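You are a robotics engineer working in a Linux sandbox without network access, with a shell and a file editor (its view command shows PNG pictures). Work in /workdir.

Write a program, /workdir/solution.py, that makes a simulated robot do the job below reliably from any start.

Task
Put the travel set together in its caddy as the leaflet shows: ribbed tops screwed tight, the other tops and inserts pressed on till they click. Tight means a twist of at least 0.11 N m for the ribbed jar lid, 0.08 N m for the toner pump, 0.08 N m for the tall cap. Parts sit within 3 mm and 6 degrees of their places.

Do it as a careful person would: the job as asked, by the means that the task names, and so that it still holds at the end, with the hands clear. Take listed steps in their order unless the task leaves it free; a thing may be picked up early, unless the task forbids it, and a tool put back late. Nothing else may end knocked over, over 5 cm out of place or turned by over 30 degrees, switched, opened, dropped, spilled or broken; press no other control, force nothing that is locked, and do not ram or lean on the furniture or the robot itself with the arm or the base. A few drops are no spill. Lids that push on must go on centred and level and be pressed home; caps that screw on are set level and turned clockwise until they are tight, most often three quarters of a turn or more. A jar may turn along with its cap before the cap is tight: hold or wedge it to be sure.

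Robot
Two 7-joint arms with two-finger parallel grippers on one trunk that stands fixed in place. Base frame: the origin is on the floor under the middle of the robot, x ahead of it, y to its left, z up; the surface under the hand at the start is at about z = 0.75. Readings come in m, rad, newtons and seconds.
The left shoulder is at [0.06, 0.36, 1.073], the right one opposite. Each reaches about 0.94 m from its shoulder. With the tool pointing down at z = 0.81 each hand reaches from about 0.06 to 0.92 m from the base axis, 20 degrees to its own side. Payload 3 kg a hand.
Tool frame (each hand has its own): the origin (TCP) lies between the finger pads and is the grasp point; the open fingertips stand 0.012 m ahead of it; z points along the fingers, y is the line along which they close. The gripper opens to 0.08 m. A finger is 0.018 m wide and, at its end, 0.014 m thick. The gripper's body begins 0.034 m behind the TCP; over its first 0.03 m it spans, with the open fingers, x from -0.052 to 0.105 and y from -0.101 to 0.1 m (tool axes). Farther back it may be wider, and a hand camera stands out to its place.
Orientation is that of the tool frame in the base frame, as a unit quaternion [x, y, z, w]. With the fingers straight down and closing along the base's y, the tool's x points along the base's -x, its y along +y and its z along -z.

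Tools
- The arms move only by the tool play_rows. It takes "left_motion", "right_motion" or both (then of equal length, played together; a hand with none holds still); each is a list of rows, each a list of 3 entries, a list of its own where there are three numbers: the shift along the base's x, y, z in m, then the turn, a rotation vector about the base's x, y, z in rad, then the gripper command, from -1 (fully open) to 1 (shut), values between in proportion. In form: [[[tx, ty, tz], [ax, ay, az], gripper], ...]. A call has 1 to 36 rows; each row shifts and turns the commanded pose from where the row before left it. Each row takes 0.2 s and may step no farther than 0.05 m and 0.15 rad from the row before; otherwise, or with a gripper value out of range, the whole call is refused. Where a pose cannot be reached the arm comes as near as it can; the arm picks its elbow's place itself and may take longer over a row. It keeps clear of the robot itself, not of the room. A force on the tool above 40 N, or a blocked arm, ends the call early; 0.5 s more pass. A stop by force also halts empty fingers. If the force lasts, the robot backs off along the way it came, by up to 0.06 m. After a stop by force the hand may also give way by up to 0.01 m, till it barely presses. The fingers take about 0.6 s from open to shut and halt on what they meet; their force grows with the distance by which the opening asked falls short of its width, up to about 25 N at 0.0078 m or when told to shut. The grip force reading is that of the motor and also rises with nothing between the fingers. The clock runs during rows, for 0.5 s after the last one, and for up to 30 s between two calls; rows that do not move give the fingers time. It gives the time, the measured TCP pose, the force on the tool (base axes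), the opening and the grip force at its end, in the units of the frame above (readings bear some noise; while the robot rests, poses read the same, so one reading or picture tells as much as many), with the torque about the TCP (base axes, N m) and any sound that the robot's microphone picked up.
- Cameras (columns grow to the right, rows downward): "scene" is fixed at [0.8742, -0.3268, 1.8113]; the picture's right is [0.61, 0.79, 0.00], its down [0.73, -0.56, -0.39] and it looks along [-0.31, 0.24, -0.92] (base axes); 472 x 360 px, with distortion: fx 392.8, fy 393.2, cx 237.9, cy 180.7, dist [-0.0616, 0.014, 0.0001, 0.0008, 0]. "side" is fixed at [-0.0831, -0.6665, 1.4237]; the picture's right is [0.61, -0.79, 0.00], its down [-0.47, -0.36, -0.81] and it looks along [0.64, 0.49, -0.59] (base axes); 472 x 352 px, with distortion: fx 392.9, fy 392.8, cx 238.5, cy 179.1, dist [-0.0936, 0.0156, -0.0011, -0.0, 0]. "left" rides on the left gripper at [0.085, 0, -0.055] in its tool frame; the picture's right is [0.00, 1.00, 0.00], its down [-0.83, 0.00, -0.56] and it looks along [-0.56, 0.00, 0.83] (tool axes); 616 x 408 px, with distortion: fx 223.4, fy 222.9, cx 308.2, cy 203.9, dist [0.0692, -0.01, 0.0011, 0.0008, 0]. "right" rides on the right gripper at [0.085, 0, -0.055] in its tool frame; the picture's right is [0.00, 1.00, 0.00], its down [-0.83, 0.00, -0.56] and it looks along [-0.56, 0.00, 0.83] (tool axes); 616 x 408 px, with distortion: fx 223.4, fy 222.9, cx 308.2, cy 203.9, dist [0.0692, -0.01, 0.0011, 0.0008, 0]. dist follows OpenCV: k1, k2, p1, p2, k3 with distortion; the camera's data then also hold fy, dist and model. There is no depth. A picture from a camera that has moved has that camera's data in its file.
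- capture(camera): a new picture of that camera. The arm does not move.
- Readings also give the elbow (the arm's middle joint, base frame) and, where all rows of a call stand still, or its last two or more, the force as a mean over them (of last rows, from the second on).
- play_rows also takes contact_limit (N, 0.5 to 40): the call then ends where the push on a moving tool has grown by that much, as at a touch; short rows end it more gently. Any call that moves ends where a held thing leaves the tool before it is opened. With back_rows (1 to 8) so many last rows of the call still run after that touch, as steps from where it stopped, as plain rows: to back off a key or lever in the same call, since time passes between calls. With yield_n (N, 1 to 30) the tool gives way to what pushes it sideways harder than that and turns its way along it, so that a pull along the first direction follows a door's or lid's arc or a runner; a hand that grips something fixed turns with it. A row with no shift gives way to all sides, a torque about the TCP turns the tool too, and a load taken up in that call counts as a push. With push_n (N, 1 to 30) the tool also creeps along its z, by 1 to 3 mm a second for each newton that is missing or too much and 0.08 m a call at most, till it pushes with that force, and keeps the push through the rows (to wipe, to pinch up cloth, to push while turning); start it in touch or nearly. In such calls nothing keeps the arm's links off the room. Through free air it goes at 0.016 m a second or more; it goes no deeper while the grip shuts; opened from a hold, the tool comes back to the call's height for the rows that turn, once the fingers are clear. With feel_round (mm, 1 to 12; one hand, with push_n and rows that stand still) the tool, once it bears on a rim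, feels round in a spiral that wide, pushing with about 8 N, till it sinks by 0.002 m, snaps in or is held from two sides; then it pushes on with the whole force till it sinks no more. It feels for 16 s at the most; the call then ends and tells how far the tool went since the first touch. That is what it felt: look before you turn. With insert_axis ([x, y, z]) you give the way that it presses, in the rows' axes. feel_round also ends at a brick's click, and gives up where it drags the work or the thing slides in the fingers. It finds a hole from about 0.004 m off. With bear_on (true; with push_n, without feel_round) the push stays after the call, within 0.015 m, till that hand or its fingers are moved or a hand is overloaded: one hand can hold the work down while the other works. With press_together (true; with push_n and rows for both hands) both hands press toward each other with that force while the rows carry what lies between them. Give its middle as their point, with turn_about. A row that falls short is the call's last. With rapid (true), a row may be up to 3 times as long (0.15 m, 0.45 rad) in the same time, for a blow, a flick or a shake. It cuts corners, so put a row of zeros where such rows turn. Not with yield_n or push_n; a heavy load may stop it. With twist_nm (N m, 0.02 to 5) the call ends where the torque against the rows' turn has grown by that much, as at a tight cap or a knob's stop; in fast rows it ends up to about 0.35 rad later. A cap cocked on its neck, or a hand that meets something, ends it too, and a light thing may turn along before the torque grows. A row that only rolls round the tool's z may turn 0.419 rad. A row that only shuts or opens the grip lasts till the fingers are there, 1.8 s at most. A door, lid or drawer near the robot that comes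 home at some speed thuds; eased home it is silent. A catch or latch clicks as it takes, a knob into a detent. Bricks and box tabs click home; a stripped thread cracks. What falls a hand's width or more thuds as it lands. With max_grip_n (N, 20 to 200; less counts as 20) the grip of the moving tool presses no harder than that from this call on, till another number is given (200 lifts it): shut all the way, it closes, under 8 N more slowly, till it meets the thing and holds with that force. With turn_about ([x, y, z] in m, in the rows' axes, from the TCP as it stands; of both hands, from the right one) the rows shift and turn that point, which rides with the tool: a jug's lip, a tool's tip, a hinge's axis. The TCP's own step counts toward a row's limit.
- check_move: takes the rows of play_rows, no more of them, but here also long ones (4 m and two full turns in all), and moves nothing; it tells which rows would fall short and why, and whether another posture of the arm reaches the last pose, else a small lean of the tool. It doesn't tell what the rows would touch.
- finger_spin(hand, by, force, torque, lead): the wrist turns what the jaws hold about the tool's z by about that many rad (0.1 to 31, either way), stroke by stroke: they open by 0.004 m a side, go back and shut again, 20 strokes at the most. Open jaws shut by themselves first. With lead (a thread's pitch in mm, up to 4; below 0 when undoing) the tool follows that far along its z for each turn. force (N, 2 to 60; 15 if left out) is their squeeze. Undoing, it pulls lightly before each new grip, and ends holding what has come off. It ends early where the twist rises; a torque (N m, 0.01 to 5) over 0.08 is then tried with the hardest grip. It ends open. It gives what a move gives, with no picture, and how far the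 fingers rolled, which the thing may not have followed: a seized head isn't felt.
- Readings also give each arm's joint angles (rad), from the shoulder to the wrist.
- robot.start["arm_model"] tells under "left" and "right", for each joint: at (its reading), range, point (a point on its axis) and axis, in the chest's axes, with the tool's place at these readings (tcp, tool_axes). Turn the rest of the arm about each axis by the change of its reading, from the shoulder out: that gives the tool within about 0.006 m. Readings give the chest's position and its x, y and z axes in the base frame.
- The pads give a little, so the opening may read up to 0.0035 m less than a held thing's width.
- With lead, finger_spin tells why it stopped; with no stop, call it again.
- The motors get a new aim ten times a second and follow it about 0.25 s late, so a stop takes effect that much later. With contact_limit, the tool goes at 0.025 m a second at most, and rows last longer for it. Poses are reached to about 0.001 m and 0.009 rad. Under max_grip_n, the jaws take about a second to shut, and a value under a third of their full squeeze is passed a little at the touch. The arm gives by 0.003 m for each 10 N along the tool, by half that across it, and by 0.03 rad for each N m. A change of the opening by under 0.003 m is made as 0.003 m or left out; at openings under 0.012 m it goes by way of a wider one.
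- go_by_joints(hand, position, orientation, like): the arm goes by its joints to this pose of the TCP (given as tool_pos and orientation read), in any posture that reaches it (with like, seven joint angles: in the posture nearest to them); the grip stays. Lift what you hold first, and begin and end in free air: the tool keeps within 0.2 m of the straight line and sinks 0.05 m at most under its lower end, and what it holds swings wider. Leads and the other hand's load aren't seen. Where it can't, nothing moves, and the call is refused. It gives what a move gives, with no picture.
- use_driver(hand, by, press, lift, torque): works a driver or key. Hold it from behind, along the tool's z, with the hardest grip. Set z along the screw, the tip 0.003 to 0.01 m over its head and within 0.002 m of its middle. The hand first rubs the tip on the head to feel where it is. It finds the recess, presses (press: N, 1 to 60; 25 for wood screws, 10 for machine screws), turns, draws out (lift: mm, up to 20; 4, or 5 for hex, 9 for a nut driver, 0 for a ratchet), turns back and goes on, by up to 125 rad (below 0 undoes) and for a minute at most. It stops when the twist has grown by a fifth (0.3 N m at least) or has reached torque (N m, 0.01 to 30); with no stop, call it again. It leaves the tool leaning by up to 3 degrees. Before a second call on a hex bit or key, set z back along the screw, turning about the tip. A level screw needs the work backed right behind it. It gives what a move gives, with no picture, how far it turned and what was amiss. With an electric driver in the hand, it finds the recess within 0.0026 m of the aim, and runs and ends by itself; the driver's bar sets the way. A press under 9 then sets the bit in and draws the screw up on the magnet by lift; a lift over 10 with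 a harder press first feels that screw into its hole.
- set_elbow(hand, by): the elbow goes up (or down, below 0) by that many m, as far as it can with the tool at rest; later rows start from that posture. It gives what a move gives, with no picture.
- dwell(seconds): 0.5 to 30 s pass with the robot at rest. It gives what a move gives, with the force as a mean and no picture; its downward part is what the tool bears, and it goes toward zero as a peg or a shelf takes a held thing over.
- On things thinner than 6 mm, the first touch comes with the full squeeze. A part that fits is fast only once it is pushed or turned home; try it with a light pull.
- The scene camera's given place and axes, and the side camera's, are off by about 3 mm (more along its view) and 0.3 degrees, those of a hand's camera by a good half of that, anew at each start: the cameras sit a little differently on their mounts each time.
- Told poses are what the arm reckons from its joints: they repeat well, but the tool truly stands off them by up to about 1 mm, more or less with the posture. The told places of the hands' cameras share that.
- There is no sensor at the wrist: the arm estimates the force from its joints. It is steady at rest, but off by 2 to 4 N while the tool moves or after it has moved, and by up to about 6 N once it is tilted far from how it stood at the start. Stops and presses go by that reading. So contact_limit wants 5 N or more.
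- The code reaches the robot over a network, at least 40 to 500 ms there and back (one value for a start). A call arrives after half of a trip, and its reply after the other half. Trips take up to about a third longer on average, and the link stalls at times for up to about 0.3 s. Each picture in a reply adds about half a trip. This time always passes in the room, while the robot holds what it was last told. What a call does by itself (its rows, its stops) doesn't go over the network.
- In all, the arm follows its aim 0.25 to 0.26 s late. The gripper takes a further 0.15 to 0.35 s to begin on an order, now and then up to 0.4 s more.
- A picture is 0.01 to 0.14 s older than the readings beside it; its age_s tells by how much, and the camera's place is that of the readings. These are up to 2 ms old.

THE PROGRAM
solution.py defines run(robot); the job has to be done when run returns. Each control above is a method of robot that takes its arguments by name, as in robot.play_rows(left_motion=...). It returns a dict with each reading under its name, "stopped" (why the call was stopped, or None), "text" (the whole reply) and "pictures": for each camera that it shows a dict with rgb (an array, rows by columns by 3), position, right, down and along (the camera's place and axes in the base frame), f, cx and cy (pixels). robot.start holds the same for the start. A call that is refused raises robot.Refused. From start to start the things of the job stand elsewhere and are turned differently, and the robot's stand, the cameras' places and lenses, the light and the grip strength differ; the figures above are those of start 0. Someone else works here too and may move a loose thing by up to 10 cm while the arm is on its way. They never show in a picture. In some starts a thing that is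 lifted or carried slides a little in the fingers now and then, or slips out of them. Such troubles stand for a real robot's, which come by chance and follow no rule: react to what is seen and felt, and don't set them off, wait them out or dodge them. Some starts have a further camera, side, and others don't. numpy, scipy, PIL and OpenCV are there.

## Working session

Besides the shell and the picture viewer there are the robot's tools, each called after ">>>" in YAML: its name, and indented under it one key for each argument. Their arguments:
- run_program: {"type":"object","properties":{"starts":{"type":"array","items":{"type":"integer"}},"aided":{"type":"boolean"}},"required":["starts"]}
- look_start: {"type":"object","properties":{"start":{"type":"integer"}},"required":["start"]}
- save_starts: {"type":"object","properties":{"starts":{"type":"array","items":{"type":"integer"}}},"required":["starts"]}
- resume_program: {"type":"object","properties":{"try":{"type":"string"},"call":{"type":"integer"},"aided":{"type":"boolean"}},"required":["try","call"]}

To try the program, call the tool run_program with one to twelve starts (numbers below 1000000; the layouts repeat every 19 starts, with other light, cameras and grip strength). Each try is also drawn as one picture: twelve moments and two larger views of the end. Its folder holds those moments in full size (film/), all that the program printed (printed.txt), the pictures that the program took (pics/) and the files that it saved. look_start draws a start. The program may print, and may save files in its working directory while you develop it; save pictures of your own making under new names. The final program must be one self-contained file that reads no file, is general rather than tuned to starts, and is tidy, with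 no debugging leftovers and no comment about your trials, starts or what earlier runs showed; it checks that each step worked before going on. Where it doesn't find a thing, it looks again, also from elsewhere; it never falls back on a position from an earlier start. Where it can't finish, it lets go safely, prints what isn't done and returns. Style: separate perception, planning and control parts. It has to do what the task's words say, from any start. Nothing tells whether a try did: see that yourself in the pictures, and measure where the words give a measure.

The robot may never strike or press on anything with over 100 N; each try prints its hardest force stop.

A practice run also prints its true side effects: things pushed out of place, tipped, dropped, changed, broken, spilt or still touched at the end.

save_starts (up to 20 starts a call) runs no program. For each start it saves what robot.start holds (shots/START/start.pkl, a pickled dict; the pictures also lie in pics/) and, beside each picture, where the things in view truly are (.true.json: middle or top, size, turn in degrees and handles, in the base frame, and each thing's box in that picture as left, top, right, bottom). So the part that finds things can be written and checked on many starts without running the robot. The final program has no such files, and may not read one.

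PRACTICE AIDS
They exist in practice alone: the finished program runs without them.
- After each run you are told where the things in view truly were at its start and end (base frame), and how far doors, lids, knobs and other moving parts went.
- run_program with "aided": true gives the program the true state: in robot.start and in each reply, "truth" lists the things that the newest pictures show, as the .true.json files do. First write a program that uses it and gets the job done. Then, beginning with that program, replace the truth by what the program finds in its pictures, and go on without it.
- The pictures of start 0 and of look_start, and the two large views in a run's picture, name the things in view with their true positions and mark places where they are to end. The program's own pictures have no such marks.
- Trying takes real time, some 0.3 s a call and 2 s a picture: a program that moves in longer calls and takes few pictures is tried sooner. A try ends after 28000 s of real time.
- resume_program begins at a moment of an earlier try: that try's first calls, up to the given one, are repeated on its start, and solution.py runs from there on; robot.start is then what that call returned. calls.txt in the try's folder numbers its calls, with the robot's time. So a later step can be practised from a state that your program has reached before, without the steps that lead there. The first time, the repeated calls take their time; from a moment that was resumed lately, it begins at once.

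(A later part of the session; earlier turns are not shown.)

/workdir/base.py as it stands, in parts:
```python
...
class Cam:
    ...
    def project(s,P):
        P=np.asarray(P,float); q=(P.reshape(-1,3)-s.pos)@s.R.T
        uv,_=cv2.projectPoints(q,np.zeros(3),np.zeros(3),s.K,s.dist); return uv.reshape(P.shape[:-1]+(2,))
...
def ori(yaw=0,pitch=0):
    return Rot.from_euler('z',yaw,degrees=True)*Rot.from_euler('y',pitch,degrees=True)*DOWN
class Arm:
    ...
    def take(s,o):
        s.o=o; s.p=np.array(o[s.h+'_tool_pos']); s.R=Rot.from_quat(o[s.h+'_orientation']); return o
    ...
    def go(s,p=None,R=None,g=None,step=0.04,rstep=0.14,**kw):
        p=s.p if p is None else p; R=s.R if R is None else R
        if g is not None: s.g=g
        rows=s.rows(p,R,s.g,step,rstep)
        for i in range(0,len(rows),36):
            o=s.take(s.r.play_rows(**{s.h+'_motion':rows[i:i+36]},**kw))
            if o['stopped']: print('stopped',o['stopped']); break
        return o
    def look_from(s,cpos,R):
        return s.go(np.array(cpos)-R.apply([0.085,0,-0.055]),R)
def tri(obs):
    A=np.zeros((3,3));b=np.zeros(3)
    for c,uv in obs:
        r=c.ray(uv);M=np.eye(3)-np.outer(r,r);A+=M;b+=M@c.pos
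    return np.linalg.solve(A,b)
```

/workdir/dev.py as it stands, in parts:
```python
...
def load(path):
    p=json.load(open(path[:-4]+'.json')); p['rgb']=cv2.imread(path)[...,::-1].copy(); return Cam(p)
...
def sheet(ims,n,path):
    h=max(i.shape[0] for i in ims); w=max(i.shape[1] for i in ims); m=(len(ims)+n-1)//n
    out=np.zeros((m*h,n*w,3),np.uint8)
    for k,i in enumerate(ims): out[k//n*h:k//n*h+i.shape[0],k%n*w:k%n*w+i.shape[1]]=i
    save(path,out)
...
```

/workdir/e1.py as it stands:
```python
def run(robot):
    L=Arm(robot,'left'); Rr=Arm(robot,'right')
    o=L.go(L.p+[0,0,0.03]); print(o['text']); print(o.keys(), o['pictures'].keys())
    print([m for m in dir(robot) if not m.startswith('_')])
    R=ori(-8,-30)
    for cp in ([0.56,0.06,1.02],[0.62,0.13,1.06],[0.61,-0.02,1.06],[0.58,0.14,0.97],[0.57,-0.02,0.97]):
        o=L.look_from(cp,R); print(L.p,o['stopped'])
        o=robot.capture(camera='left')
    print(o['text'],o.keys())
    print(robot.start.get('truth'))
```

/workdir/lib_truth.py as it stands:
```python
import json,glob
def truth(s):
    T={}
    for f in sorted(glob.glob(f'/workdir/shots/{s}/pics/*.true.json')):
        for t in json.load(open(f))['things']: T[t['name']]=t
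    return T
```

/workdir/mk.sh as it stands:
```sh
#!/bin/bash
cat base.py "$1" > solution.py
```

View /workdir/tmp/a.png

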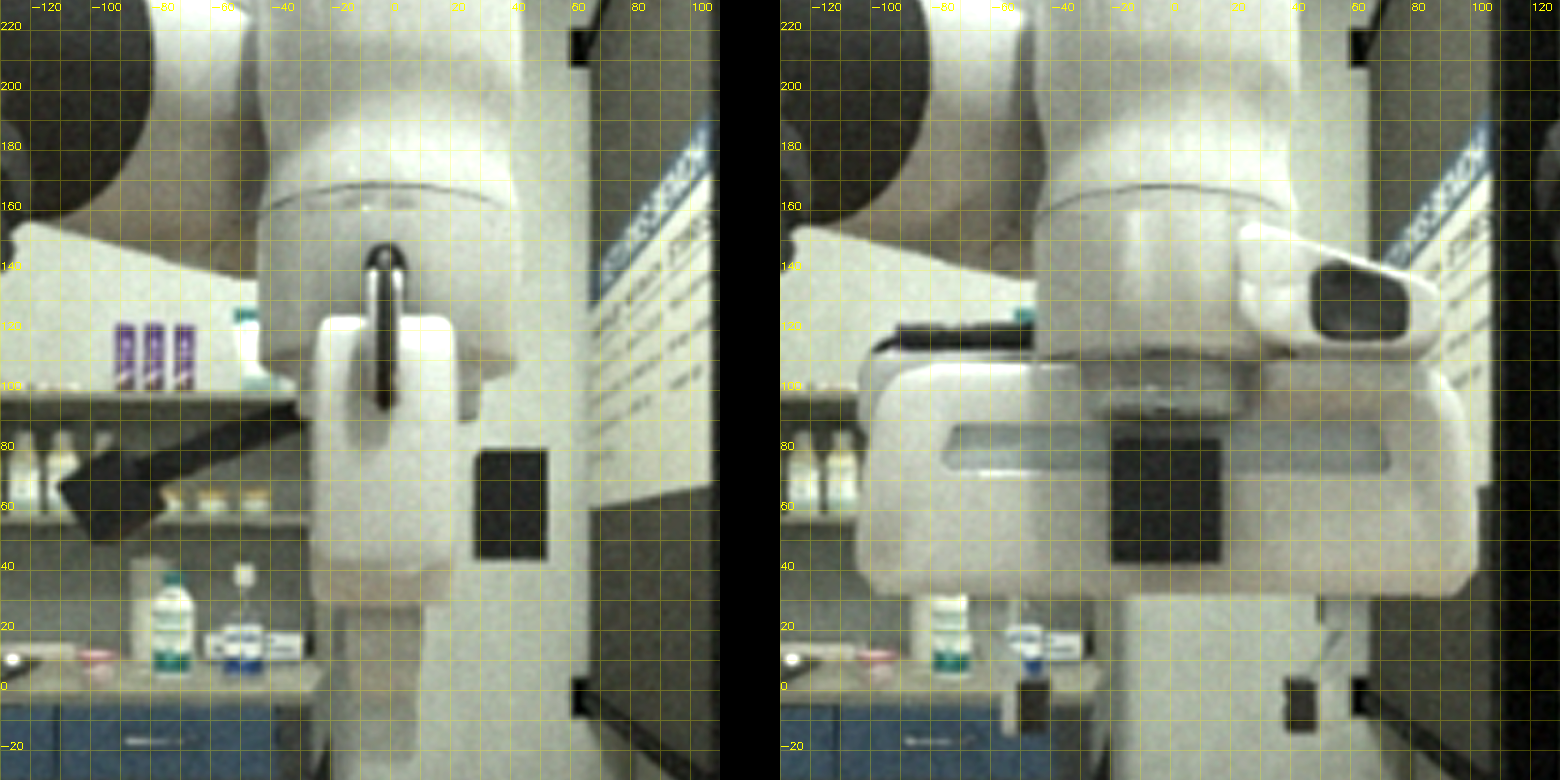

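View /workdir/tmp/b.png

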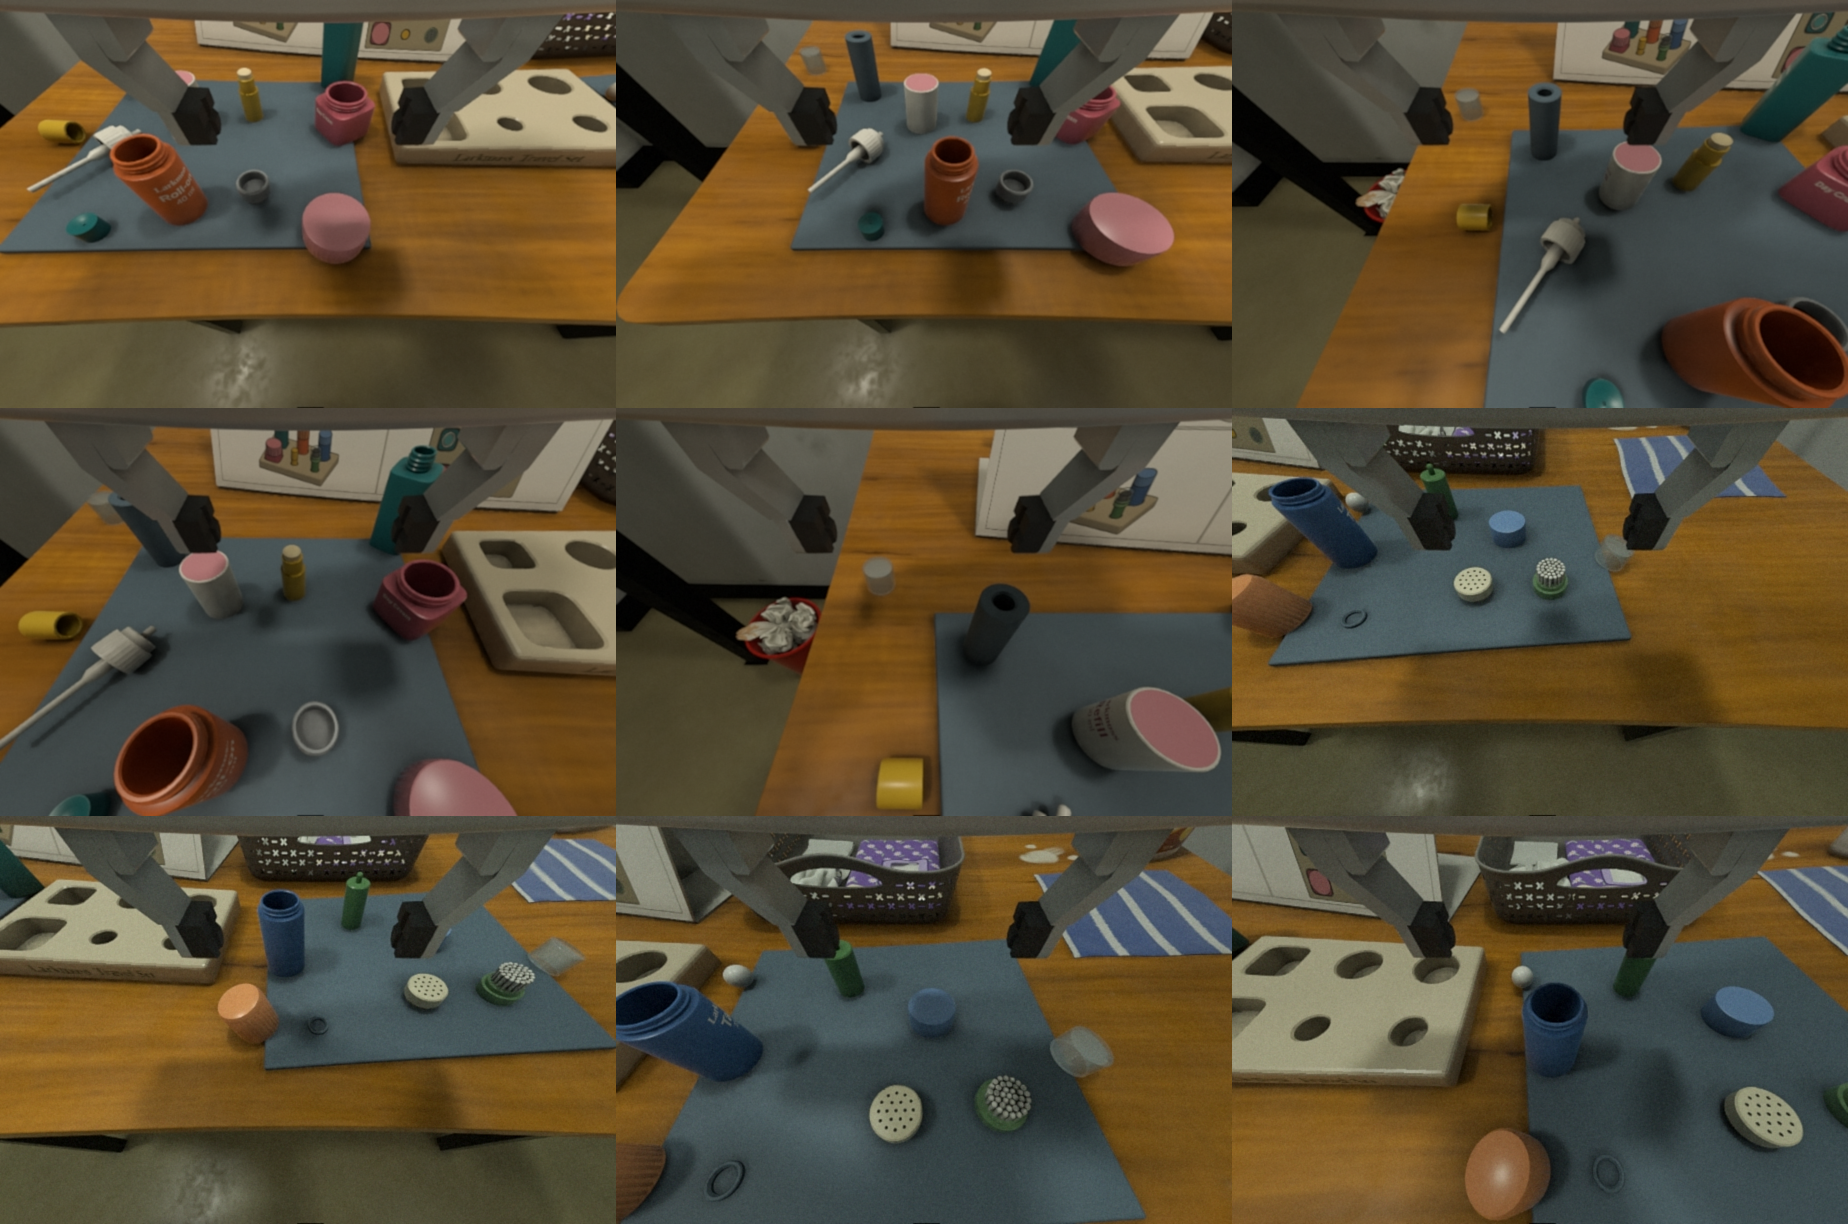

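```bash
cd /workdir; cat >> dev.py <<'E'
def ortho(c,z=0.753,xr=(0.1,1.0),yr=(-0.75,0.65),res=0.002):
    xs=np.arange(xr[1],xr[0],-res); ys=np.arange(yr[1],yr[0],-res); Y,X=np.meshgrid(ys,xs)
    P=np.stack([X,Y,X*0+z],-1); q=(P-c.pos)@c.R.T; ok=(q[...,2]>0.02)&(np.hypot(q[...,0],q[...,1])<1.7*q[...,2])
    uv=c.project(P).astype(np.float32); uv[~ok]=-10
    return cv2.remap(c.rgb,uv[...,0],uv[...,1],cv2.INTER_LINEAR)
E
python3 - <<'E'
from dev import *
ims=[]
for s in range(19):
    d=pickle.load(open(f'shots/{s}/start.pkl','rb'))
    print(s,np.round(d['left_tool_pos'],2),d['left_orientation'],np.round(d['right_tool_pos'],2),np.round(d['chest position'],3),d['pictures']['left']['f'],d['pictures']['right']['f'],d['pictures']['left']['rgb'].shape[:2],d['pictures']['left']['dist'][:2])
    a,b=[ortho(Cam(d['pictures'][h]),res=0.003) for h in ('left','right')]
    k=int((0.65-(d['left_tool_pos'][1]+d['right_tool_pos'][1])/2)/0.003)
    a[:,k:]=b[:,k:]; cv2.putText(a,str(s),(5,25),0,0.8,(255,255,0),2); ims.append(a)
sheet(ims,4,'tmp/a.png')
E
```

```text
0 [0.54 0.12 1.08] [0.0, 1.0, 0.0, 0.0] [ 0.48 -0.4   1.1 ] [-0.    -0.     1.073] 223.4 223.4 (408, 616) [ 0.0692 -0.01  ]
1 [0.6  0.2  1.07] [0.0, 1.0, 0.0, 0.0] [ 0.52 -0.22  1.04] [-0.    -0.     1.073] 223.4 223.4 (408, 616) [ 0.0692 -0.01  ]
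2 [0.65 0.12 1.01] [0.0, 1.0, 0.0, 0.0] [ 0.45 -0.25  1.02] [-0.    -0.     1.073] 223.4 223.4 (408, 616) [ 0.0692 -0.01  ]
3 [0.54 0.11 1.03] [-0.001, 1.0, 0.0, -0.001] [ 0.53 -0.36  1.08] [ 0.    -0.     1.073] 223.4 223.4 (408, 616) [ 0.0692 -0.01  ]
4 [0.49 0.25 1.01] [0.0, 1.0, 0.0, 0.0] [ 0.5  -0.15  1.01] [-0.    -0.     1.073] 223.4 223.4 (408, 616) [ 0.0692 -0.01  ]
5 [0.48 0.07 1.04] [0.001, 1.0, 0.001, -0.002] [ 0.55 -0.42  1.06] [0.    0.    1.073] 223.4 223.4 (408, 616) [ 0.0692 -0.01  ]
6 [0.57 0.25 1.01] [0.001, 1.0, 0.0, -0.001] [ 0.62 -0.24  1.01] [0.    0.    1.073] 223.4 223.4 (408, 616) [ 0.0692 -0.01  ]
7 [0.41 0.06 1.06] [0.001, 1.0, 0.0, 0.0] [ 0.59 -0.34  1.01] [0.    0.    1.073] 223.4 223.4 (408, 616) [ 0.0692 -0.01  ]
8 [0.59 0.24 1.05] [0.0, 1.0, 0.0, 0.0] [ 0.54 -0.32  1.05] [ 0.    -0.     1.073] 223.4 223.4 (408, 616) [ 0.0692 -0.01  ]
9 [0.58 0.19 1.01] [0.0, 1.0, 0.0, 0.0] [ 0.54 -0.34  1.09] [-0.     0.     1.073] 223.4 223.4 (408, 616) [ 0.0692 -0.01  ]
10 [0.62 0.14 1.07] [0.0, 1.0, 0.0, 0.0] [ 0.55 -0.38  1.02] [0.    0.    1.073] 223.4 223.4 (408, 616) [ 0.0692 -0.01  ]
11 [0.6  0.2  1.06] [-0.001, 1.0, 0.0, 0.001] [ 0.54 -0.3   1.08] [-0.    -0.     1.073] 223.4 223.4 (408, 616) [ 0.0692 -0.01  ]
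12 [0.5  0.26 1.03] [0.0, 1.0, 0.0, 0.0] [ 0.53 -0.13  1.07] [-0.     0.     1.073] 223.4 223.4 (408, 616) [ 0.0692 -0.01  ]
13 [0.53 0.11 1.03] [0.0, 1.0, 0.0, 0.0] [ 0.5  -0.33  1.06] [-0.    -0.     1.073] 223.4 223.4 (408, 616) [ 0.0692 -0.01  ]
14 [0.54 0.19 1.09] [0.0, 1.0, 0.0, 0.0] [ 0.48 -0.26  1.06] [0.    0.    1.073] 223.4 223.4 (408, 616) [ 0.0692 -0.01  ]
15 [0.67 0.14 1.08] [0.001, 1.0, 0.0, 0.0] [ 0.49 -0.23  1.05] [-0.     0.     1.073] 223.4 223.4 (408, 616) [ 0.0692 -0.01  ]
16 [0.48 0.2  1.07] [0.001, 1.0, 0.0, 0.0] [ 0.54 -0.25  1.01] [-0.    -0.     1.073] 223.4 223.4 (408, 616) [ 0.0692 -0.01  ]
17 [0.57 0.25 1.02] [0.0, 1.0, 0.0, 0.0] [ 0.53 -0.21  1.01] [ 0.    -0.     1.073] 223.4 223.4 (408, 616) [ 0.0692 -0.01  ]
18 [0.6  0.23 1.08] [-0.001, 1.0, 0.0, 0.0] [ 0.56 -0.3   1.08] [0.    0.    1.073] 223.4 223.4 (408, 616) [ 0.0692 -0.01  ]
```

View /workdir/tmp/a.png

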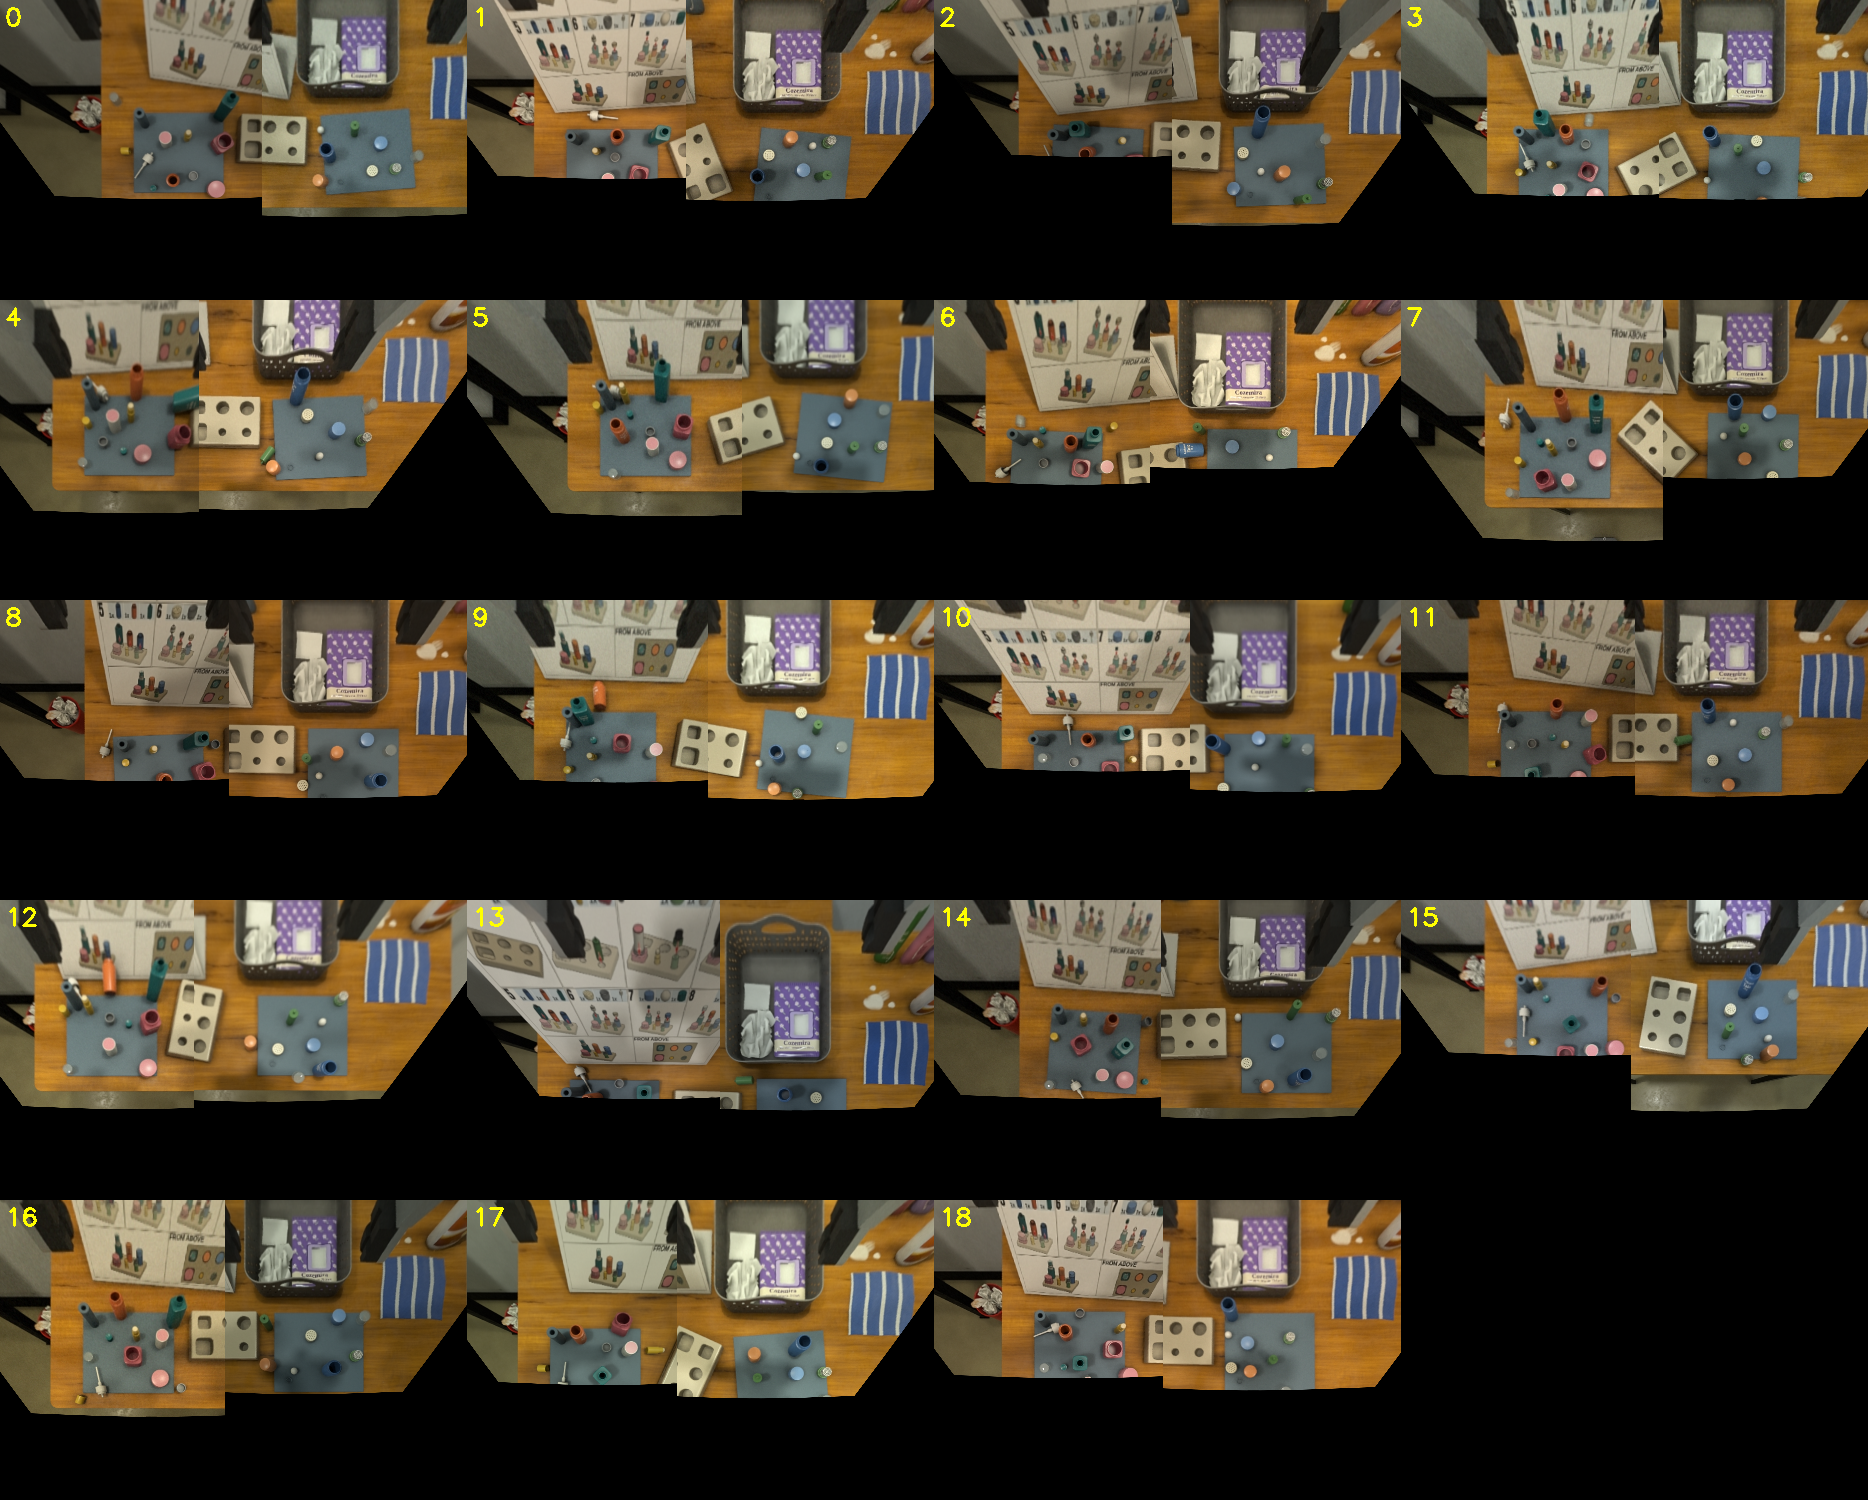

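```bash
cd /workdir
cat > e3.py <<'E'

def both(robot,L,R,pl,Rl,pr,Rr):
    n=max(len(L.rows(pl,Rl,-1)),len(R.rows(pr,Rr,-1)))
    def rows(A,p,Q):
        d=(np.array(p)-A.p)/n; w=(Q*A.R.inv()).as_rotvec()/n
        return [[list(map(float,d)),list(map(float,w)),-1]]*n+[[[0,0,0],[0,0,0],-1]]
    o=robot.play_rows(left_motion=rows(L,pl,Rl),right_motion=rows(R,pr,Rr)); L.take(o); R.take(o)
    print(o['stopped'],np.round(L.p-pl,3),np.round(R.p-pr,3),round((L.R*Rl.inv()).magnitude(),3),round((R.R*Rr.inv()).magnitude(),3))
def tcp(c,R): return np.array(c)-R.apply([0.085,0,-0.055])
def run(robot):
    import time
    L=Arm(robot,'left'); R=Arm(robot,'right'); views=[]; log=[]
    def cap(h):
        o=robot.capture(camera=h); log.append((h,L.o)); return Cam(o['pictures'][h])
    Q=ori(0,15)
    both(robot,L,R,tcp([0.36,0.22,1.17],Q),Q,tcp([0.36,-0.30,1.17],Q),Q)
    cams=[cap('left'),cap('right')]
    xs=np.arange(0.15,0.9,0.005); ys=np.arange(-0.7,0.6,0.005); X,Y=np.meshgrid(xs,ys,indexing='ij')
    mats=[]
    for c,sg in zip(cams,(1,-1)):
        uv=c.project(np.stack([X,Y,X*0+0.756],-1)).astype(np.float32)
        im=np.log(cv2.remap(cv2.GaussianBlur(c.rgb,(0,0),1),uv[...,0],uv[...,1],cv2.INTER_LINEAR).astype(np.float32)+2)
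        br=im[...,2]-im[...,0]; m=((br>0.1)&(br<0.75)).astype(np.float32)
        s=cv2.blur(m,(54,48))*(Y*sg>0.0)
        i=np.unravel_index(s.argmax(),s.shape); mats.append((X[i],Y[i])); print(mats[-1],s.max())
    (xl,yl),(xr,yr)=mats
    for dx,dy,h,yaw,pitch in ((-0.16,0.09,0.22,0,0),(0.05,0.09,0.24,0,30),(0.05,-0.09,0.24,0,30),(-0.16,-0.09,0.22,0,0),(-0.10,-0.23,0.22,0,10)):
        Q=ori(yaw,pitch)
        both(robot,L,R,tcp([xl+dx,yl+dy,0.75+h],Q),Q,tcp([xr+dx,yr+dy,0.75+h],Q),Q); cap('left'); cap('right')
    both(robot,L,R,tcp([xl-0.1,yl,0.97],Q),Q,tcp([xr-0.1,yr+0.23-0.2,0.97],Q),Q)
    L.go(tcp([xl-0.1,yl+0.2,0.97],Q)); R.go(tcp([xr-0.1,yr+0.25,0.97],Q)); L.o=R.o; cap('right')
    pickle.dump(log,open('log.pkl','wb'))
E
./mk.sh e3.py
```

```text
(no output)
```

>>> run_program:
  starts: [0,4,13]

```text
start 0: the program ran to its end; ended at 29 s after 22 calls; force stops 0; side effects: none; picture: runs/004_start0/film.png
truly, at the start (base frame, m): travel caddy middle [0.58, -0.167, 0.762], turned -92.0 degrees; square jar middle [0.566, -0.008, 0.776], turned -147.0 degrees; cream refill middle [0.573, 0.151, 0.779], turned 156.0 degrees; toner bottle middle [0.656, -0.01, 0.798], turned 145.0 degrees; lip balm middle [0.586, 0.09, 0.781], turned -67.0 degrees; roller bottle middle [0.461, 0.131, 0.788], turned -28.0 degrees; roller ball middle [0.608, -0.314, 0.766], turned -21.0 degrees; talc shaker middle [0.531, -0.339, 0.789], turned 40.0 degrees; brush handle middle [0.602, -0.412, 0.783], turned 142.0 degrees; ribbed jar lid middle [0.436, 0.009, 0.767], turned -159.0 degrees; toner pump middle [0.505, 0.216, 0.769], turned 147.0 degrees; pump button middle [0.439, 0.189, 0.763], turned 26.0 degrees; narrow cover middle [0.701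, 0.3, 0.762], turned -89.0 degrees; balm cap middle [0.549, 0.272, 0.76], turned 1.0 degrees; ball holder middle [0.474, 0.074, 0.766], turned 3.0 degrees; tall cap middle [0.457, -0.315, 0.772], turned -173.0 degrees
truly, at the end (base frame, m): travel caddy middle [0.58, -0.167, 0.762], turned -92.0 degrees; square jar middle [0.566, -0.008, 0.776], turned -147.0 degrees; cream refill middle [0.573, 0.151, 0.779], turned 156.0 degrees; toner bottle middle [0.656, -0.01, 0.798], turned 145.0 degrees; lip balm middle [0.586, 0.09, 0.781], turned -67.0 degrees; roller bottle middle [0.461, 0.131, 0.788], turned -28.0 degrees; roller ball middle [0.608, -0.314, 0.766], turned -21.0 degrees; talc shaker middle [0.531, -0.339, 0.789], turned 40.0 degrees; brush handle middle [0.602, -0.412, 0.783], turned 142.0 degrees; ribbed jar lid middle [0.436, 0.009, 0.767], turned -159.0 degrees; toner pump middle [0.505, 0.216, 0.769], turned 147.0 degrees; pump button middle [0.439, 0.189, 0.763], turned 26.0 degrees; narrow cover middle [0.701, 0.3, 0.762], turned -89.0 degrees; balm cap middle [0.549, 0.272, 0.76], turned 1.0 degrees; ball holder middle [0.474, 0.074, 0.766], turned 3.0 degrees; tall cap middle [0.457, -0.315, 0.772], turned -173.0 degrees
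None [-0.  0. -0.] [-0. -0.  0.] 0.002 0.005
(np.float64(0.5500000000000004), np.float64(0.11500000000000077)) 0.6157407
(np.float64(0.5450000000000004), np.float64(-0.44999999999999973)) 0.8206019
None [0.    0.    0.001] [-0.  0.  0.] 0.008 0.005
None [ 0.001  0.    -0.   ] [ 0. -0. -0.] 0.008 0.003
None [-0.001 -0.001  0.001] [0.001 0.001 0.   ] 0.003 0.005
None [ 0.  0. -0.] [-0.001 -0.001 -0.   ] 0.006 0.003
None [-0.001  0.    -0.   ] [ 0.  0. -0.] 0.008 0.007
None [ 0.    -0.     0.001] [0.001 0.    0.   ] 0.007 0.004

start 4: the program ran to its end; ended at 20 s after 22 calls; force stops 0; side effects: none; picture: runs/004_start4/film.png
truly, at the start (base frame, m): travel caddy middle [0.627, -0.022, 0.762], turned -91.0 degrees; square jar middle [0.578, 0.125, 0.776], turned -84.0 degrees; cream refill middle [0.615, 0.306, 0.779], turned 85.0 degrees; toner bottle middle [0.674, 0.101, 0.786], turned -92.0 degrees; lip balm middle [0.639, 0.26, 0.781], turned 169.0 degrees; roller bottle middle [0.712, 0.245, 0.788], turned 110.0 degrees; roller ball middle [0.529, -0.298, 0.766], turned 88.0 degrees; talc shaker middle [0.699, -0.232, 0.789], turned -173.0 degrees; brush handle middle [0.529, -0.147, 0.762], turned 54.0 degrees; ribbed jar lid middle [0.531, 0.227, 0.767], turned 96.0 degrees; toner pump middle [0.721, 0.356, 0.769], turned 132.0 degrees; pump button middle [0.543, 0.281, 0.763], turned -176.0 degrees; narrow cover middle [0.506, 0.393, 0.768], turned -102.0 degrees; balm cap middle [0.622, 0.385, 0.767], turned 154.0 degrees; ball holder middle [0.566, 0.338, 0.766], turned 179.0 degrees; tall cap middle [0.493, -0.166, 0.773], turned -143.0 degrees
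truly, at the end (base frame, m): travel caddy middle [0.627, -0.022, 0.762], turned -91.0 degrees; square jar middle [0.578, 0.125, 0.776], turned -84.0 degrees; cream refill middle [0.615, 0.306, 0.779], turned 85.0 degrees; toner bottle middle [0.674, 0.101, 0.786], turned -92.0 degrees; lip balm middle [0.639, 0.26, 0.781], turned 169.0 degrees; roller bottle middle [0.712, 0.245, 0.788], turned 110.0 degrees; roller ball middle [0.529, -0.298, 0.766], turned 88.0 degrees; talc shaker middle [0.699, -0.232, 0.789], turned -173.0 degrees; brush handle middle [0.529, -0.147, 0.762], turned 54.0 degrees; ribbed jar lid middle [0.531, 0.227, 0.767], turned 96.0 degrees; toner pump middle [0.721, 0.356, 0.769], turned 132.0 degrees; pump button middle [0.543, 0.281, 0.763], turned -176.0 degrees; narrow cover middle [0.506, 0.393, 0.768], turned -102.0 degrees; balm cap middle [0.622, 0.385, 0.767], turned 154.0 degrees; ball holder middle [0.566, 0.338, 0.766], turned 179.0 degrees; tall cap middle [0.493, -0.166, 0.773], turned -143.0 degrees
None [0.    0.001 0.001] [-0. -0.  0.] 0.003 0.001
(np.float64(0.6050000000000004), np.float64(0.2550000000000009)) 0.53896606
(np.float64(0.5950000000000004), np.float64(-0.3049999999999996)) 0.78549385
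None [-0.     0.    -0.001] [0.    0.001 0.   ] 0.006 0.003
None [ 0.001 -0.     0.   ] [ 0.001 -0.001  0.   ] 0.004 0.002
None [-0.001 -0.001 -0.   ] [-0.001 -0.    -0.001] 0.004 0.002
None [-0.    -0.     0.001] [-0.     0.     0.001] 0.008 0.004
None [ 0.     0.001 -0.   ] [-0. -0.  0.] 0.005 0.008
None [ 0.    -0.001  0.   ] [0.001 0.    0.   ] 0.006 0.007

start 13: the program ran to its end; ended at 24 s after 22 calls; force stops 0; side effects: none; picture: runs/004_start13/film.png
truly, at the start (base frame, m): travel caddy middle [0.359, -0.069, 0.762], turned -92.0 degrees; square jar middle [0.367, 0.14, 0.776], turned -173.0 degrees; cream refill middle [0.321, 0.213, 0.779], turned 71.0 degrees; toner bottle middle [0.428, 0.121, 0.798], turned -91.0 degrees; lip balm middle [0.249, 0.166, 0.781], turned 170.0 degrees; roller bottle middle [0.406, 0.263, 0.788], turned -169.0 degrees; roller ball middle [0.251, -0.239, 0.766], turned 48.0 degrees; talc shaker middle [0.417, -0.309, 0.789], turned 142.0 degrees; brush handle middle [0.459, -0.185, 0.762], turned -177.0 degrees; ribbed jar lid middle [0.263, 0.094, 0.767], turned 52.0 degrees; toner pump middle [0.463, 0.299, 0.763], turned -152.0 degrees; pump button middle [0.299, 0.279, 0.763], turned 123.0 degrees; narrow cover middle [0.26, 0.3, 0.768], turned -92.0 degrees; balm cap middle [0.355, 0.309, 0.767], turned -113.0 degrees; ball holder middle [0.449, 0.193, 0.766], turned -104.0 degrees; tall cap middle [0.282, -0.375, 0.774], turned 28.0 degrees
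truly, at the end (base frame, m): travel caddy middle [0.359, -0.069, 0.762], turned -92.0 degrees; square jar middle [0.367, 0.14, 0.776], turned -173.0 degrees; cream refill middle [0.321, 0.213, 0.779], turned 71.0 degrees; toner bottle middle [0.428, 0.121, 0.798], turned -91.0 degrees; lip balm middle [0.249, 0.166, 0.781], turned 170.0 degrees; roller bottle middle [0.406, 0.263, 0.788], turned -169.0 degrees; roller ball middle [0.251, -0.239, 0.766], turned 48.0 degrees; talc shaker middle [0.417, -0.309, 0.789], turned 142.0 degrees; brush handle middle [0.459, -0.185, 0.762], turned -177.0 degrees; ribbed jar lid middle [0.263, 0.094, 0.767], turned 52.0 degrees; toner pump middle [0.463, 0.299, 0.763], turned -152.0 degrees; pump button middle [0.299, 0.279, 0.763], turned 123.0 degrees; narrow cover middle [0.26, 0.3, 0.768], turned -92.0 degrees; balm cap middle [0.355, 0.309, 0.767], turned -113.0 degrees; ball holder middle [0.449, 0.193, 0.766], turned -104.0 degrees; tall cap middle [0.282, -0.375, 0.774], turned 28.0 degrees
None [-0.  0.  0.] [-0.  0.  0.] 0.003 0.002
(np.float64(0.3400000000000002), np.float64(0.21000000000000085)) 0.74151236
(np.float64(0.3450000000000002), np.float64(-0.34999999999999964)) 0.8761574
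None [ 0.022 -0.01   0.023] [ 0.013 -0.003  0.014] 0.038 0.02
None [-0.123 -0.008  0.032] [-0.144 -0.002  0.027] 0.406 0.46
None [ 0.     0.001 -0.   ] [-0.002 -0.001 -0.   ] 0.004 0.003
None [-0.001 -0.    -0.   ] [ 0.019  0.    -0.002] 0.005 0.052
None [-0.02   0.054  0.006] [-0.008  0.035  0.003] 0.064 0.027
None [ 0.     0.001 -0.001] [-0.     0.001 -0.   ] 0.009 0.009
```

```bash
cd /workdir; python3 - <<'E'
import pickle,numpy as np
np.set_printoptions(linewidth=200,suppress=True,precision=3)
for s in (13,4):
    log=pickle.load(open(f'runs/004_start{s}/log.pkl','rb'))
    for h,o in log[::2]:
        print(o['left_tool_pos'],o['left_joint angles'],o['right_tool_pos'],o['right_joint angles'])
log=pickle.load(open(f'runs/004_start13/log.pkl','rb'))
for k in (2,4,10): print([l for l in log[k][1]['text'].split('\n') if not l.startswith(('left_','right_','chest','time'))])
d=pickle.load(open('shots/0/start.pkl','rb'))
for s in (0,5,13):
  d=pickle.load(open(f'shots/{s}/start.pkl','rb'))
  for h in ('left','right'):
    m=d['arm_model'][h]
    from scipy.spatial.transform import Rotation as Rot
    P=np.array(m['point']);A=np.array(m['axis']);T=np.array(m['tcp']);X=np.array(m['tool_axes'])
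    for j in range(7):
        R=Rot.from_rotvec(-A[j]*m['at'][j]); c=P[j].copy(); P[j+1:]=R.apply(P[j+1:]-c).reshape(-1,3)+c if j<6 else P[j+1:]; 
        if j<6: A[j+1:]=R.apply(A[j+1:])
        T=R.apply(T-c)+c; X=R.apply(X)
    if s==0 or h=='left': print(h,P.ravel(),A.round(2).ravel(),T,X.ravel())
print(m['range'],d['arm_model'].keys())
E
```

```text
[0.4276, 0.2202, 1.095] [0.309, -0.333, 0.014, 2.327, 0.087, 1.398, 0.293] [0.4277, -0.3, 1.0949] [0.052, -0.393, 0.08, 2.375, 0.065, 1.417, 0.105]
[0.287, 0.29, 0.9378] [-0.703, -1.717, 1.244, 3.028, 1.237, 1.784, -0.597] [0.2833, -0.2627, 0.9289] [-0.588, -1.723, 1.293, 3.032, 1.299, 1.77, -0.487]
[0.3133, 0.2919, 0.9315] [-0.869, -1.553, 1.274, 2.915, 1.203, 1.712, -0.66] [0.2976, -0.2619, 0.9268] [-0.689, -1.641, 1.297, 2.969, 1.279, 1.74, -0.529]
[0.4363, 0.1206, 0.8995] [-0.565, 0.442, 1.066, 2.232, -0.126, 1.154, 0.63] [0.4396, -0.441, 0.8997] [-1.862, -1.199, 1.599, 2.306, 0.878, 1.611, -0.937]
[0.2641, 0.1196, 0.9147] [-0.051, -0.761, 1.117, 2.906, 0.927, 0.883, 0.223] [0.2886, -0.4398, 0.9133] [-1.297, -1.632, 1.347, 3.035, 1.306, 1.677, -1.196]
[0.2945, 0.0336, 0.9069] [1.674, -0.143, -0.77, 2.669, -0.021, 0.644, 0.927] [0.3112, -0.5454, 0.9039] [-1.831, -1.358, 1.426, 2.793, 1.215, 1.438, -1.464]
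[0.3139, 0.4095, 0.9014] [0.646, -0.778, -1.031, 2.979, -0.815, 1.03, 0.414] [0.3187, -0.1006, 0.9002] [-0.703, -1.393, 1.45, 2.609, 1.339, 1.646, -0.164]
[0.4279, 0.2207, 1.0958] [0.173, -0.339, 0.134, 2.325, 0.124, 1.403, 0.262] [0.4276, -0.3001, 1.0951] [0.232, -0.394, -0.08, 2.379, 0.012, 1.414, 0.159]
[0.5296, 0.3451, 0.9143] [0.031, 0.03, 0.0, 2.492, -0.002, 0.62, 0.028] [0.5201, -0.2136, 0.9153] [0.291, 0.061, 0.017, 2.449, -0.003, 0.634, 0.309]
[0.7022, 0.3448, 0.8999] [0.023, 0.836, -0.002, 1.206, 0.007, 1.621, 0.019] [0.6919, -0.2162, 0.9002] [0.187, 0.85, 0.009, 1.182, 0.091, 1.625, 0.178]
[0.7004, 0.1643, 0.8996] [0.213, 0.953, 0.077, 1.004, 0.068, 1.691, 0.265] [0.6903, -0.3952, 0.8986] [0.002, 0.792, -0.072, 1.286, 0.021, 1.587, -0.065]
[0.5299, 0.1648, 0.9155] [0.3, 0.126, 0.091, 2.358, -0.009, 0.66, 0.401] [0.5197, -0.3947, 0.9157] [0.012, 0.005, -0.089, 2.52, 0.007, 0.616, -0.08]
[0.5794, 0.0258, 0.9008] [0.405, 0.49, 0.161, 1.822, 0.019, 0.981, 0.539] [0.5688, -0.5351, 0.9012] [-0.133, 0.293, -0.19, 2.129, 0.0, 0.887, -0.326]
[0.5798, 0.4545, 0.9014] [-0.073, 0.267, -0.101, 2.162, -0.007, 0.883, -0.169] [0.569, -0.055, 0.9013] [0.422, 0.428, 0.105, 1.913, 0.049, 0.962, 0.497]
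['left hand out of reach, approached as far as the arm can: row 7 (row 7: joint 2, 4 at its end (1 is at the shoulder); short by 0.033 m and 0.035 rad)', 'right hand out of reach, approached as far as the arm can: row 7 (row 7: joint 2, 4 at its end (1 is at the shoulder); short by 0.019 m and 0.017 rad)', "left joints allow a turn about the tool's z of: [2.967, -2.618]", "right joints allow a turn about the tool's z of: [2.443, -3.142]"]
['left hand out of reach, approached as far as the arm can: row 1 (row 1: the arm would meet the other arm; short by 0.004 m and 0.017 rad)', 'right hand out of reach, approached as far as the arm can: row 1 (row 1: the arm would meet the other arm; short by 0.019 m and 0.052 rad)', "left joints allow a turn about the tool's z of: [3.665, -0.873]", "right joints allow a turn about the tool's z of: [0.0, -3.316]"]
['left hand out of reach, approached as far as the arm can: row 3 (row 3: the arm would meet the other arm; short by 0.02 m and 0.017 rad)', "left joints allow a turn about the tool's z of: [5.236, -1.222]", "right joints allow a turn about the tool's z of: [1.745, -2.967]"]
left [ 0.06   0.36   0.     0.06   0.36   0.     0.06   0.36   0.316  0.142  0.36   0.316  0.06   0.36   0.7    0.06   0.36   0.7   -0.028  0.36   0.807] [ 0.  0. -1. -0.  1.  0. -0.  0. -1. -0.  1. -0. -0. -0. -1. -0.  1.  0. -0.  0. -1.] [-0.028  0.36   0.907] [ 1.  0. -0. -0.  1.  0.  0. -0.  1.]
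right [ 0.06  -0.36   0.     0.06  -0.36   0.     0.06  -0.36   0.316  0.142 -0.36   0.316  0.06  -0.36   0.7    0.06  -0.36   0.7   -0.028 -0.36   0.807] [ 0.  0.  1.  0.  1.  0. -0. -0.  1.  0.  1. -0. -0.  0.  1.  0.  1. -0. -0.  0.  1.] [-0.028 -0.36   0.907] [ 1. -0.  0.  0.  1. -0. -0.  0.  1.]
left [ 0.06   0.36   0.     0.06   0.36   0.     0.06   0.36   0.316  0.143  0.36   0.316  0.06   0.36   0.7    0.06   0.36   0.7   -0.028  0.36   0.807] [ 0.  0. -1. -0.  1.  0.  0.  0. -1. -0.  1. -0.  0. -0. -1. -0.  1. -0. -0. -0. -1.] [-0.028  0.36   0.907] [ 1.  0. -0. -0.  1. -0.  0.  0.  1.]
left [ 0.06   0.36   0.     0.06   0.36   0.     0.06   0.36   0.316  0.143  0.36   0.316  0.06   0.36   0.7    0.06   0.36   0.7   -0.028  0.36   0.807] [ 0.  0. -1.  0.  1.  0.  0.  0. -1.  0.  1. -0.  0. -0. -1.  0.  1.  0.  0. -0. -1.] [-0.028  0.36   0.907] [ 1. -0.  0.  0.  1. -0. -0.  0.  1.]
[[-2.86234, 2.86234], [-1.72788, 1.72788], [-2.86234, 2.86234], [0.10472, 3.03687], [-2.86234, 2.86234], [-0.57596, 3.12414], [-3.64774, 2.07694]] dict_keys(['left', 'right'])
```

```bash
cd /workdir; python3 - <<'E'
from dev import *
fs=sorted(glob.glob('runs/003_start0/pics/*.png'))[12:]
C=[load(f) for f in fs]
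def u(k,x,y): return (C[k],[615-(x-616*(k%3)),407-(y-408*(k//3))])
print('sifter',tri([u(5,1473,580),u(6,426,988),u(7,896,1112),u(8,1764,1116)]))
print('head',tri([u(5,1551,568),u(6,514,976),u(7,1007,1098)]))
print('talc cap',tri([u(5,1507,522),u(7,931,1004),u(8,1738,1006)]))
print('cover',tri([u(5,1613,552),u(6,557,958),u(7,1081,1050)]))
print('stand',tri([u(1,861,37),u(2,1544,92),u(4,1003,600)]))
print('ring',tri([u(5,1354,618),u(6,317,1025),u(7,725,1180)]))
E
cat > e4.py <<'E'

def run(robot):
    L=Arm(robot,'left'); R=Arm(robot,'right'); log=[]
    T={t['name']:np.array(t['centre']) for t in robot.start['truth']}
    T.update({'sifter':[0.488,-0.467,0.762],'brush head':[0.497,-0.537,0.768],'talc cap':[0.572,-0.492,0.764],'wide cover':[0.532,-0.603,0.764]})
    def show(A,B,name,yaw,z,sg):
        p=np.array(T[name],float); Q=ori(yaw,0)
        A.go(np.r_[p[:2],0.90],Q); A.go(np.r_[p[:2],z],step=0.025)
        A.go(g=1,max_grip_n=20); o=A.go(); print(name,o[A.h+'_width'],o[A.h+'_grasp_force'],o['stopped'])
        A.go(np.r_[p[:2],0.95]); S=np.array([0.45,0.0+sg*0.1,1.08])
        A.go(S,ori(sg*90,0))
        for zc,pitch in ((-0.015,-40),(-0.10,-85)):
            B.look_from(S+[0,-sg*0.145,zc],ori(sg*90,pitch)); o=robot.capture(camera=B.h); log.append((name,A.h,B.o,o['pictures'][B.h]))
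        B.look_from(S+[0,-sg*0.18,-0.015],ori(sg*90,-40))
        A.go(np.r_[p[:2],0.95],Q); A.go(np.r_[p[:2],z+0.001],step=0.025); A.go(g=-0.7); A.go(); A.go(np.r_[p[:2],0.90],g=-1)
    R.go(np.array([0.45,-0.25,1.1]),ori(90,-40))
    for n,yaw,z in (('lip balm',0,0.801),('square jar',33,0.792),('toner bottle',-35,0.82),('pump button',60,0.772),('ball holder',0,0.776),('ribbed jar lid',0,0.777),('narrow cover',0,0.772)):
        show(L,R,n,yaw,z,1)
    R.go(np.array([0.45,-0.4,1.1]),ori(0,0)); L.go(np.array([0.45,0.3,1.1]),ori(0,0)); L.go(np.array([0.45,0.25,1.1]),ori(-90,-40))
    for n,yaw,z in (('sifter',0,0.770),('brush head',0,0.773),('brush handle',0,0.795),('talc cap',0,0.772),('tall cap',0,0.787)):
        show(R,L,n,yaw,z,-1)
    pickle.dump(log,open('log.pkl','wb'))
E
```

```text
sifter [ 0.48720391 -0.46202697  0.76697918]
head [ 0.4932538  -0.52980999  0.77547585]
talc cap [ 0.56867294 -0.48568852  0.76936092]
cover [ 0.53013822 -0.59436514  0.76207132]
stand [0.63233172 0.21522572 0.81312792]
ring [ 0.45665778 -0.36787244  0.75373463]
```

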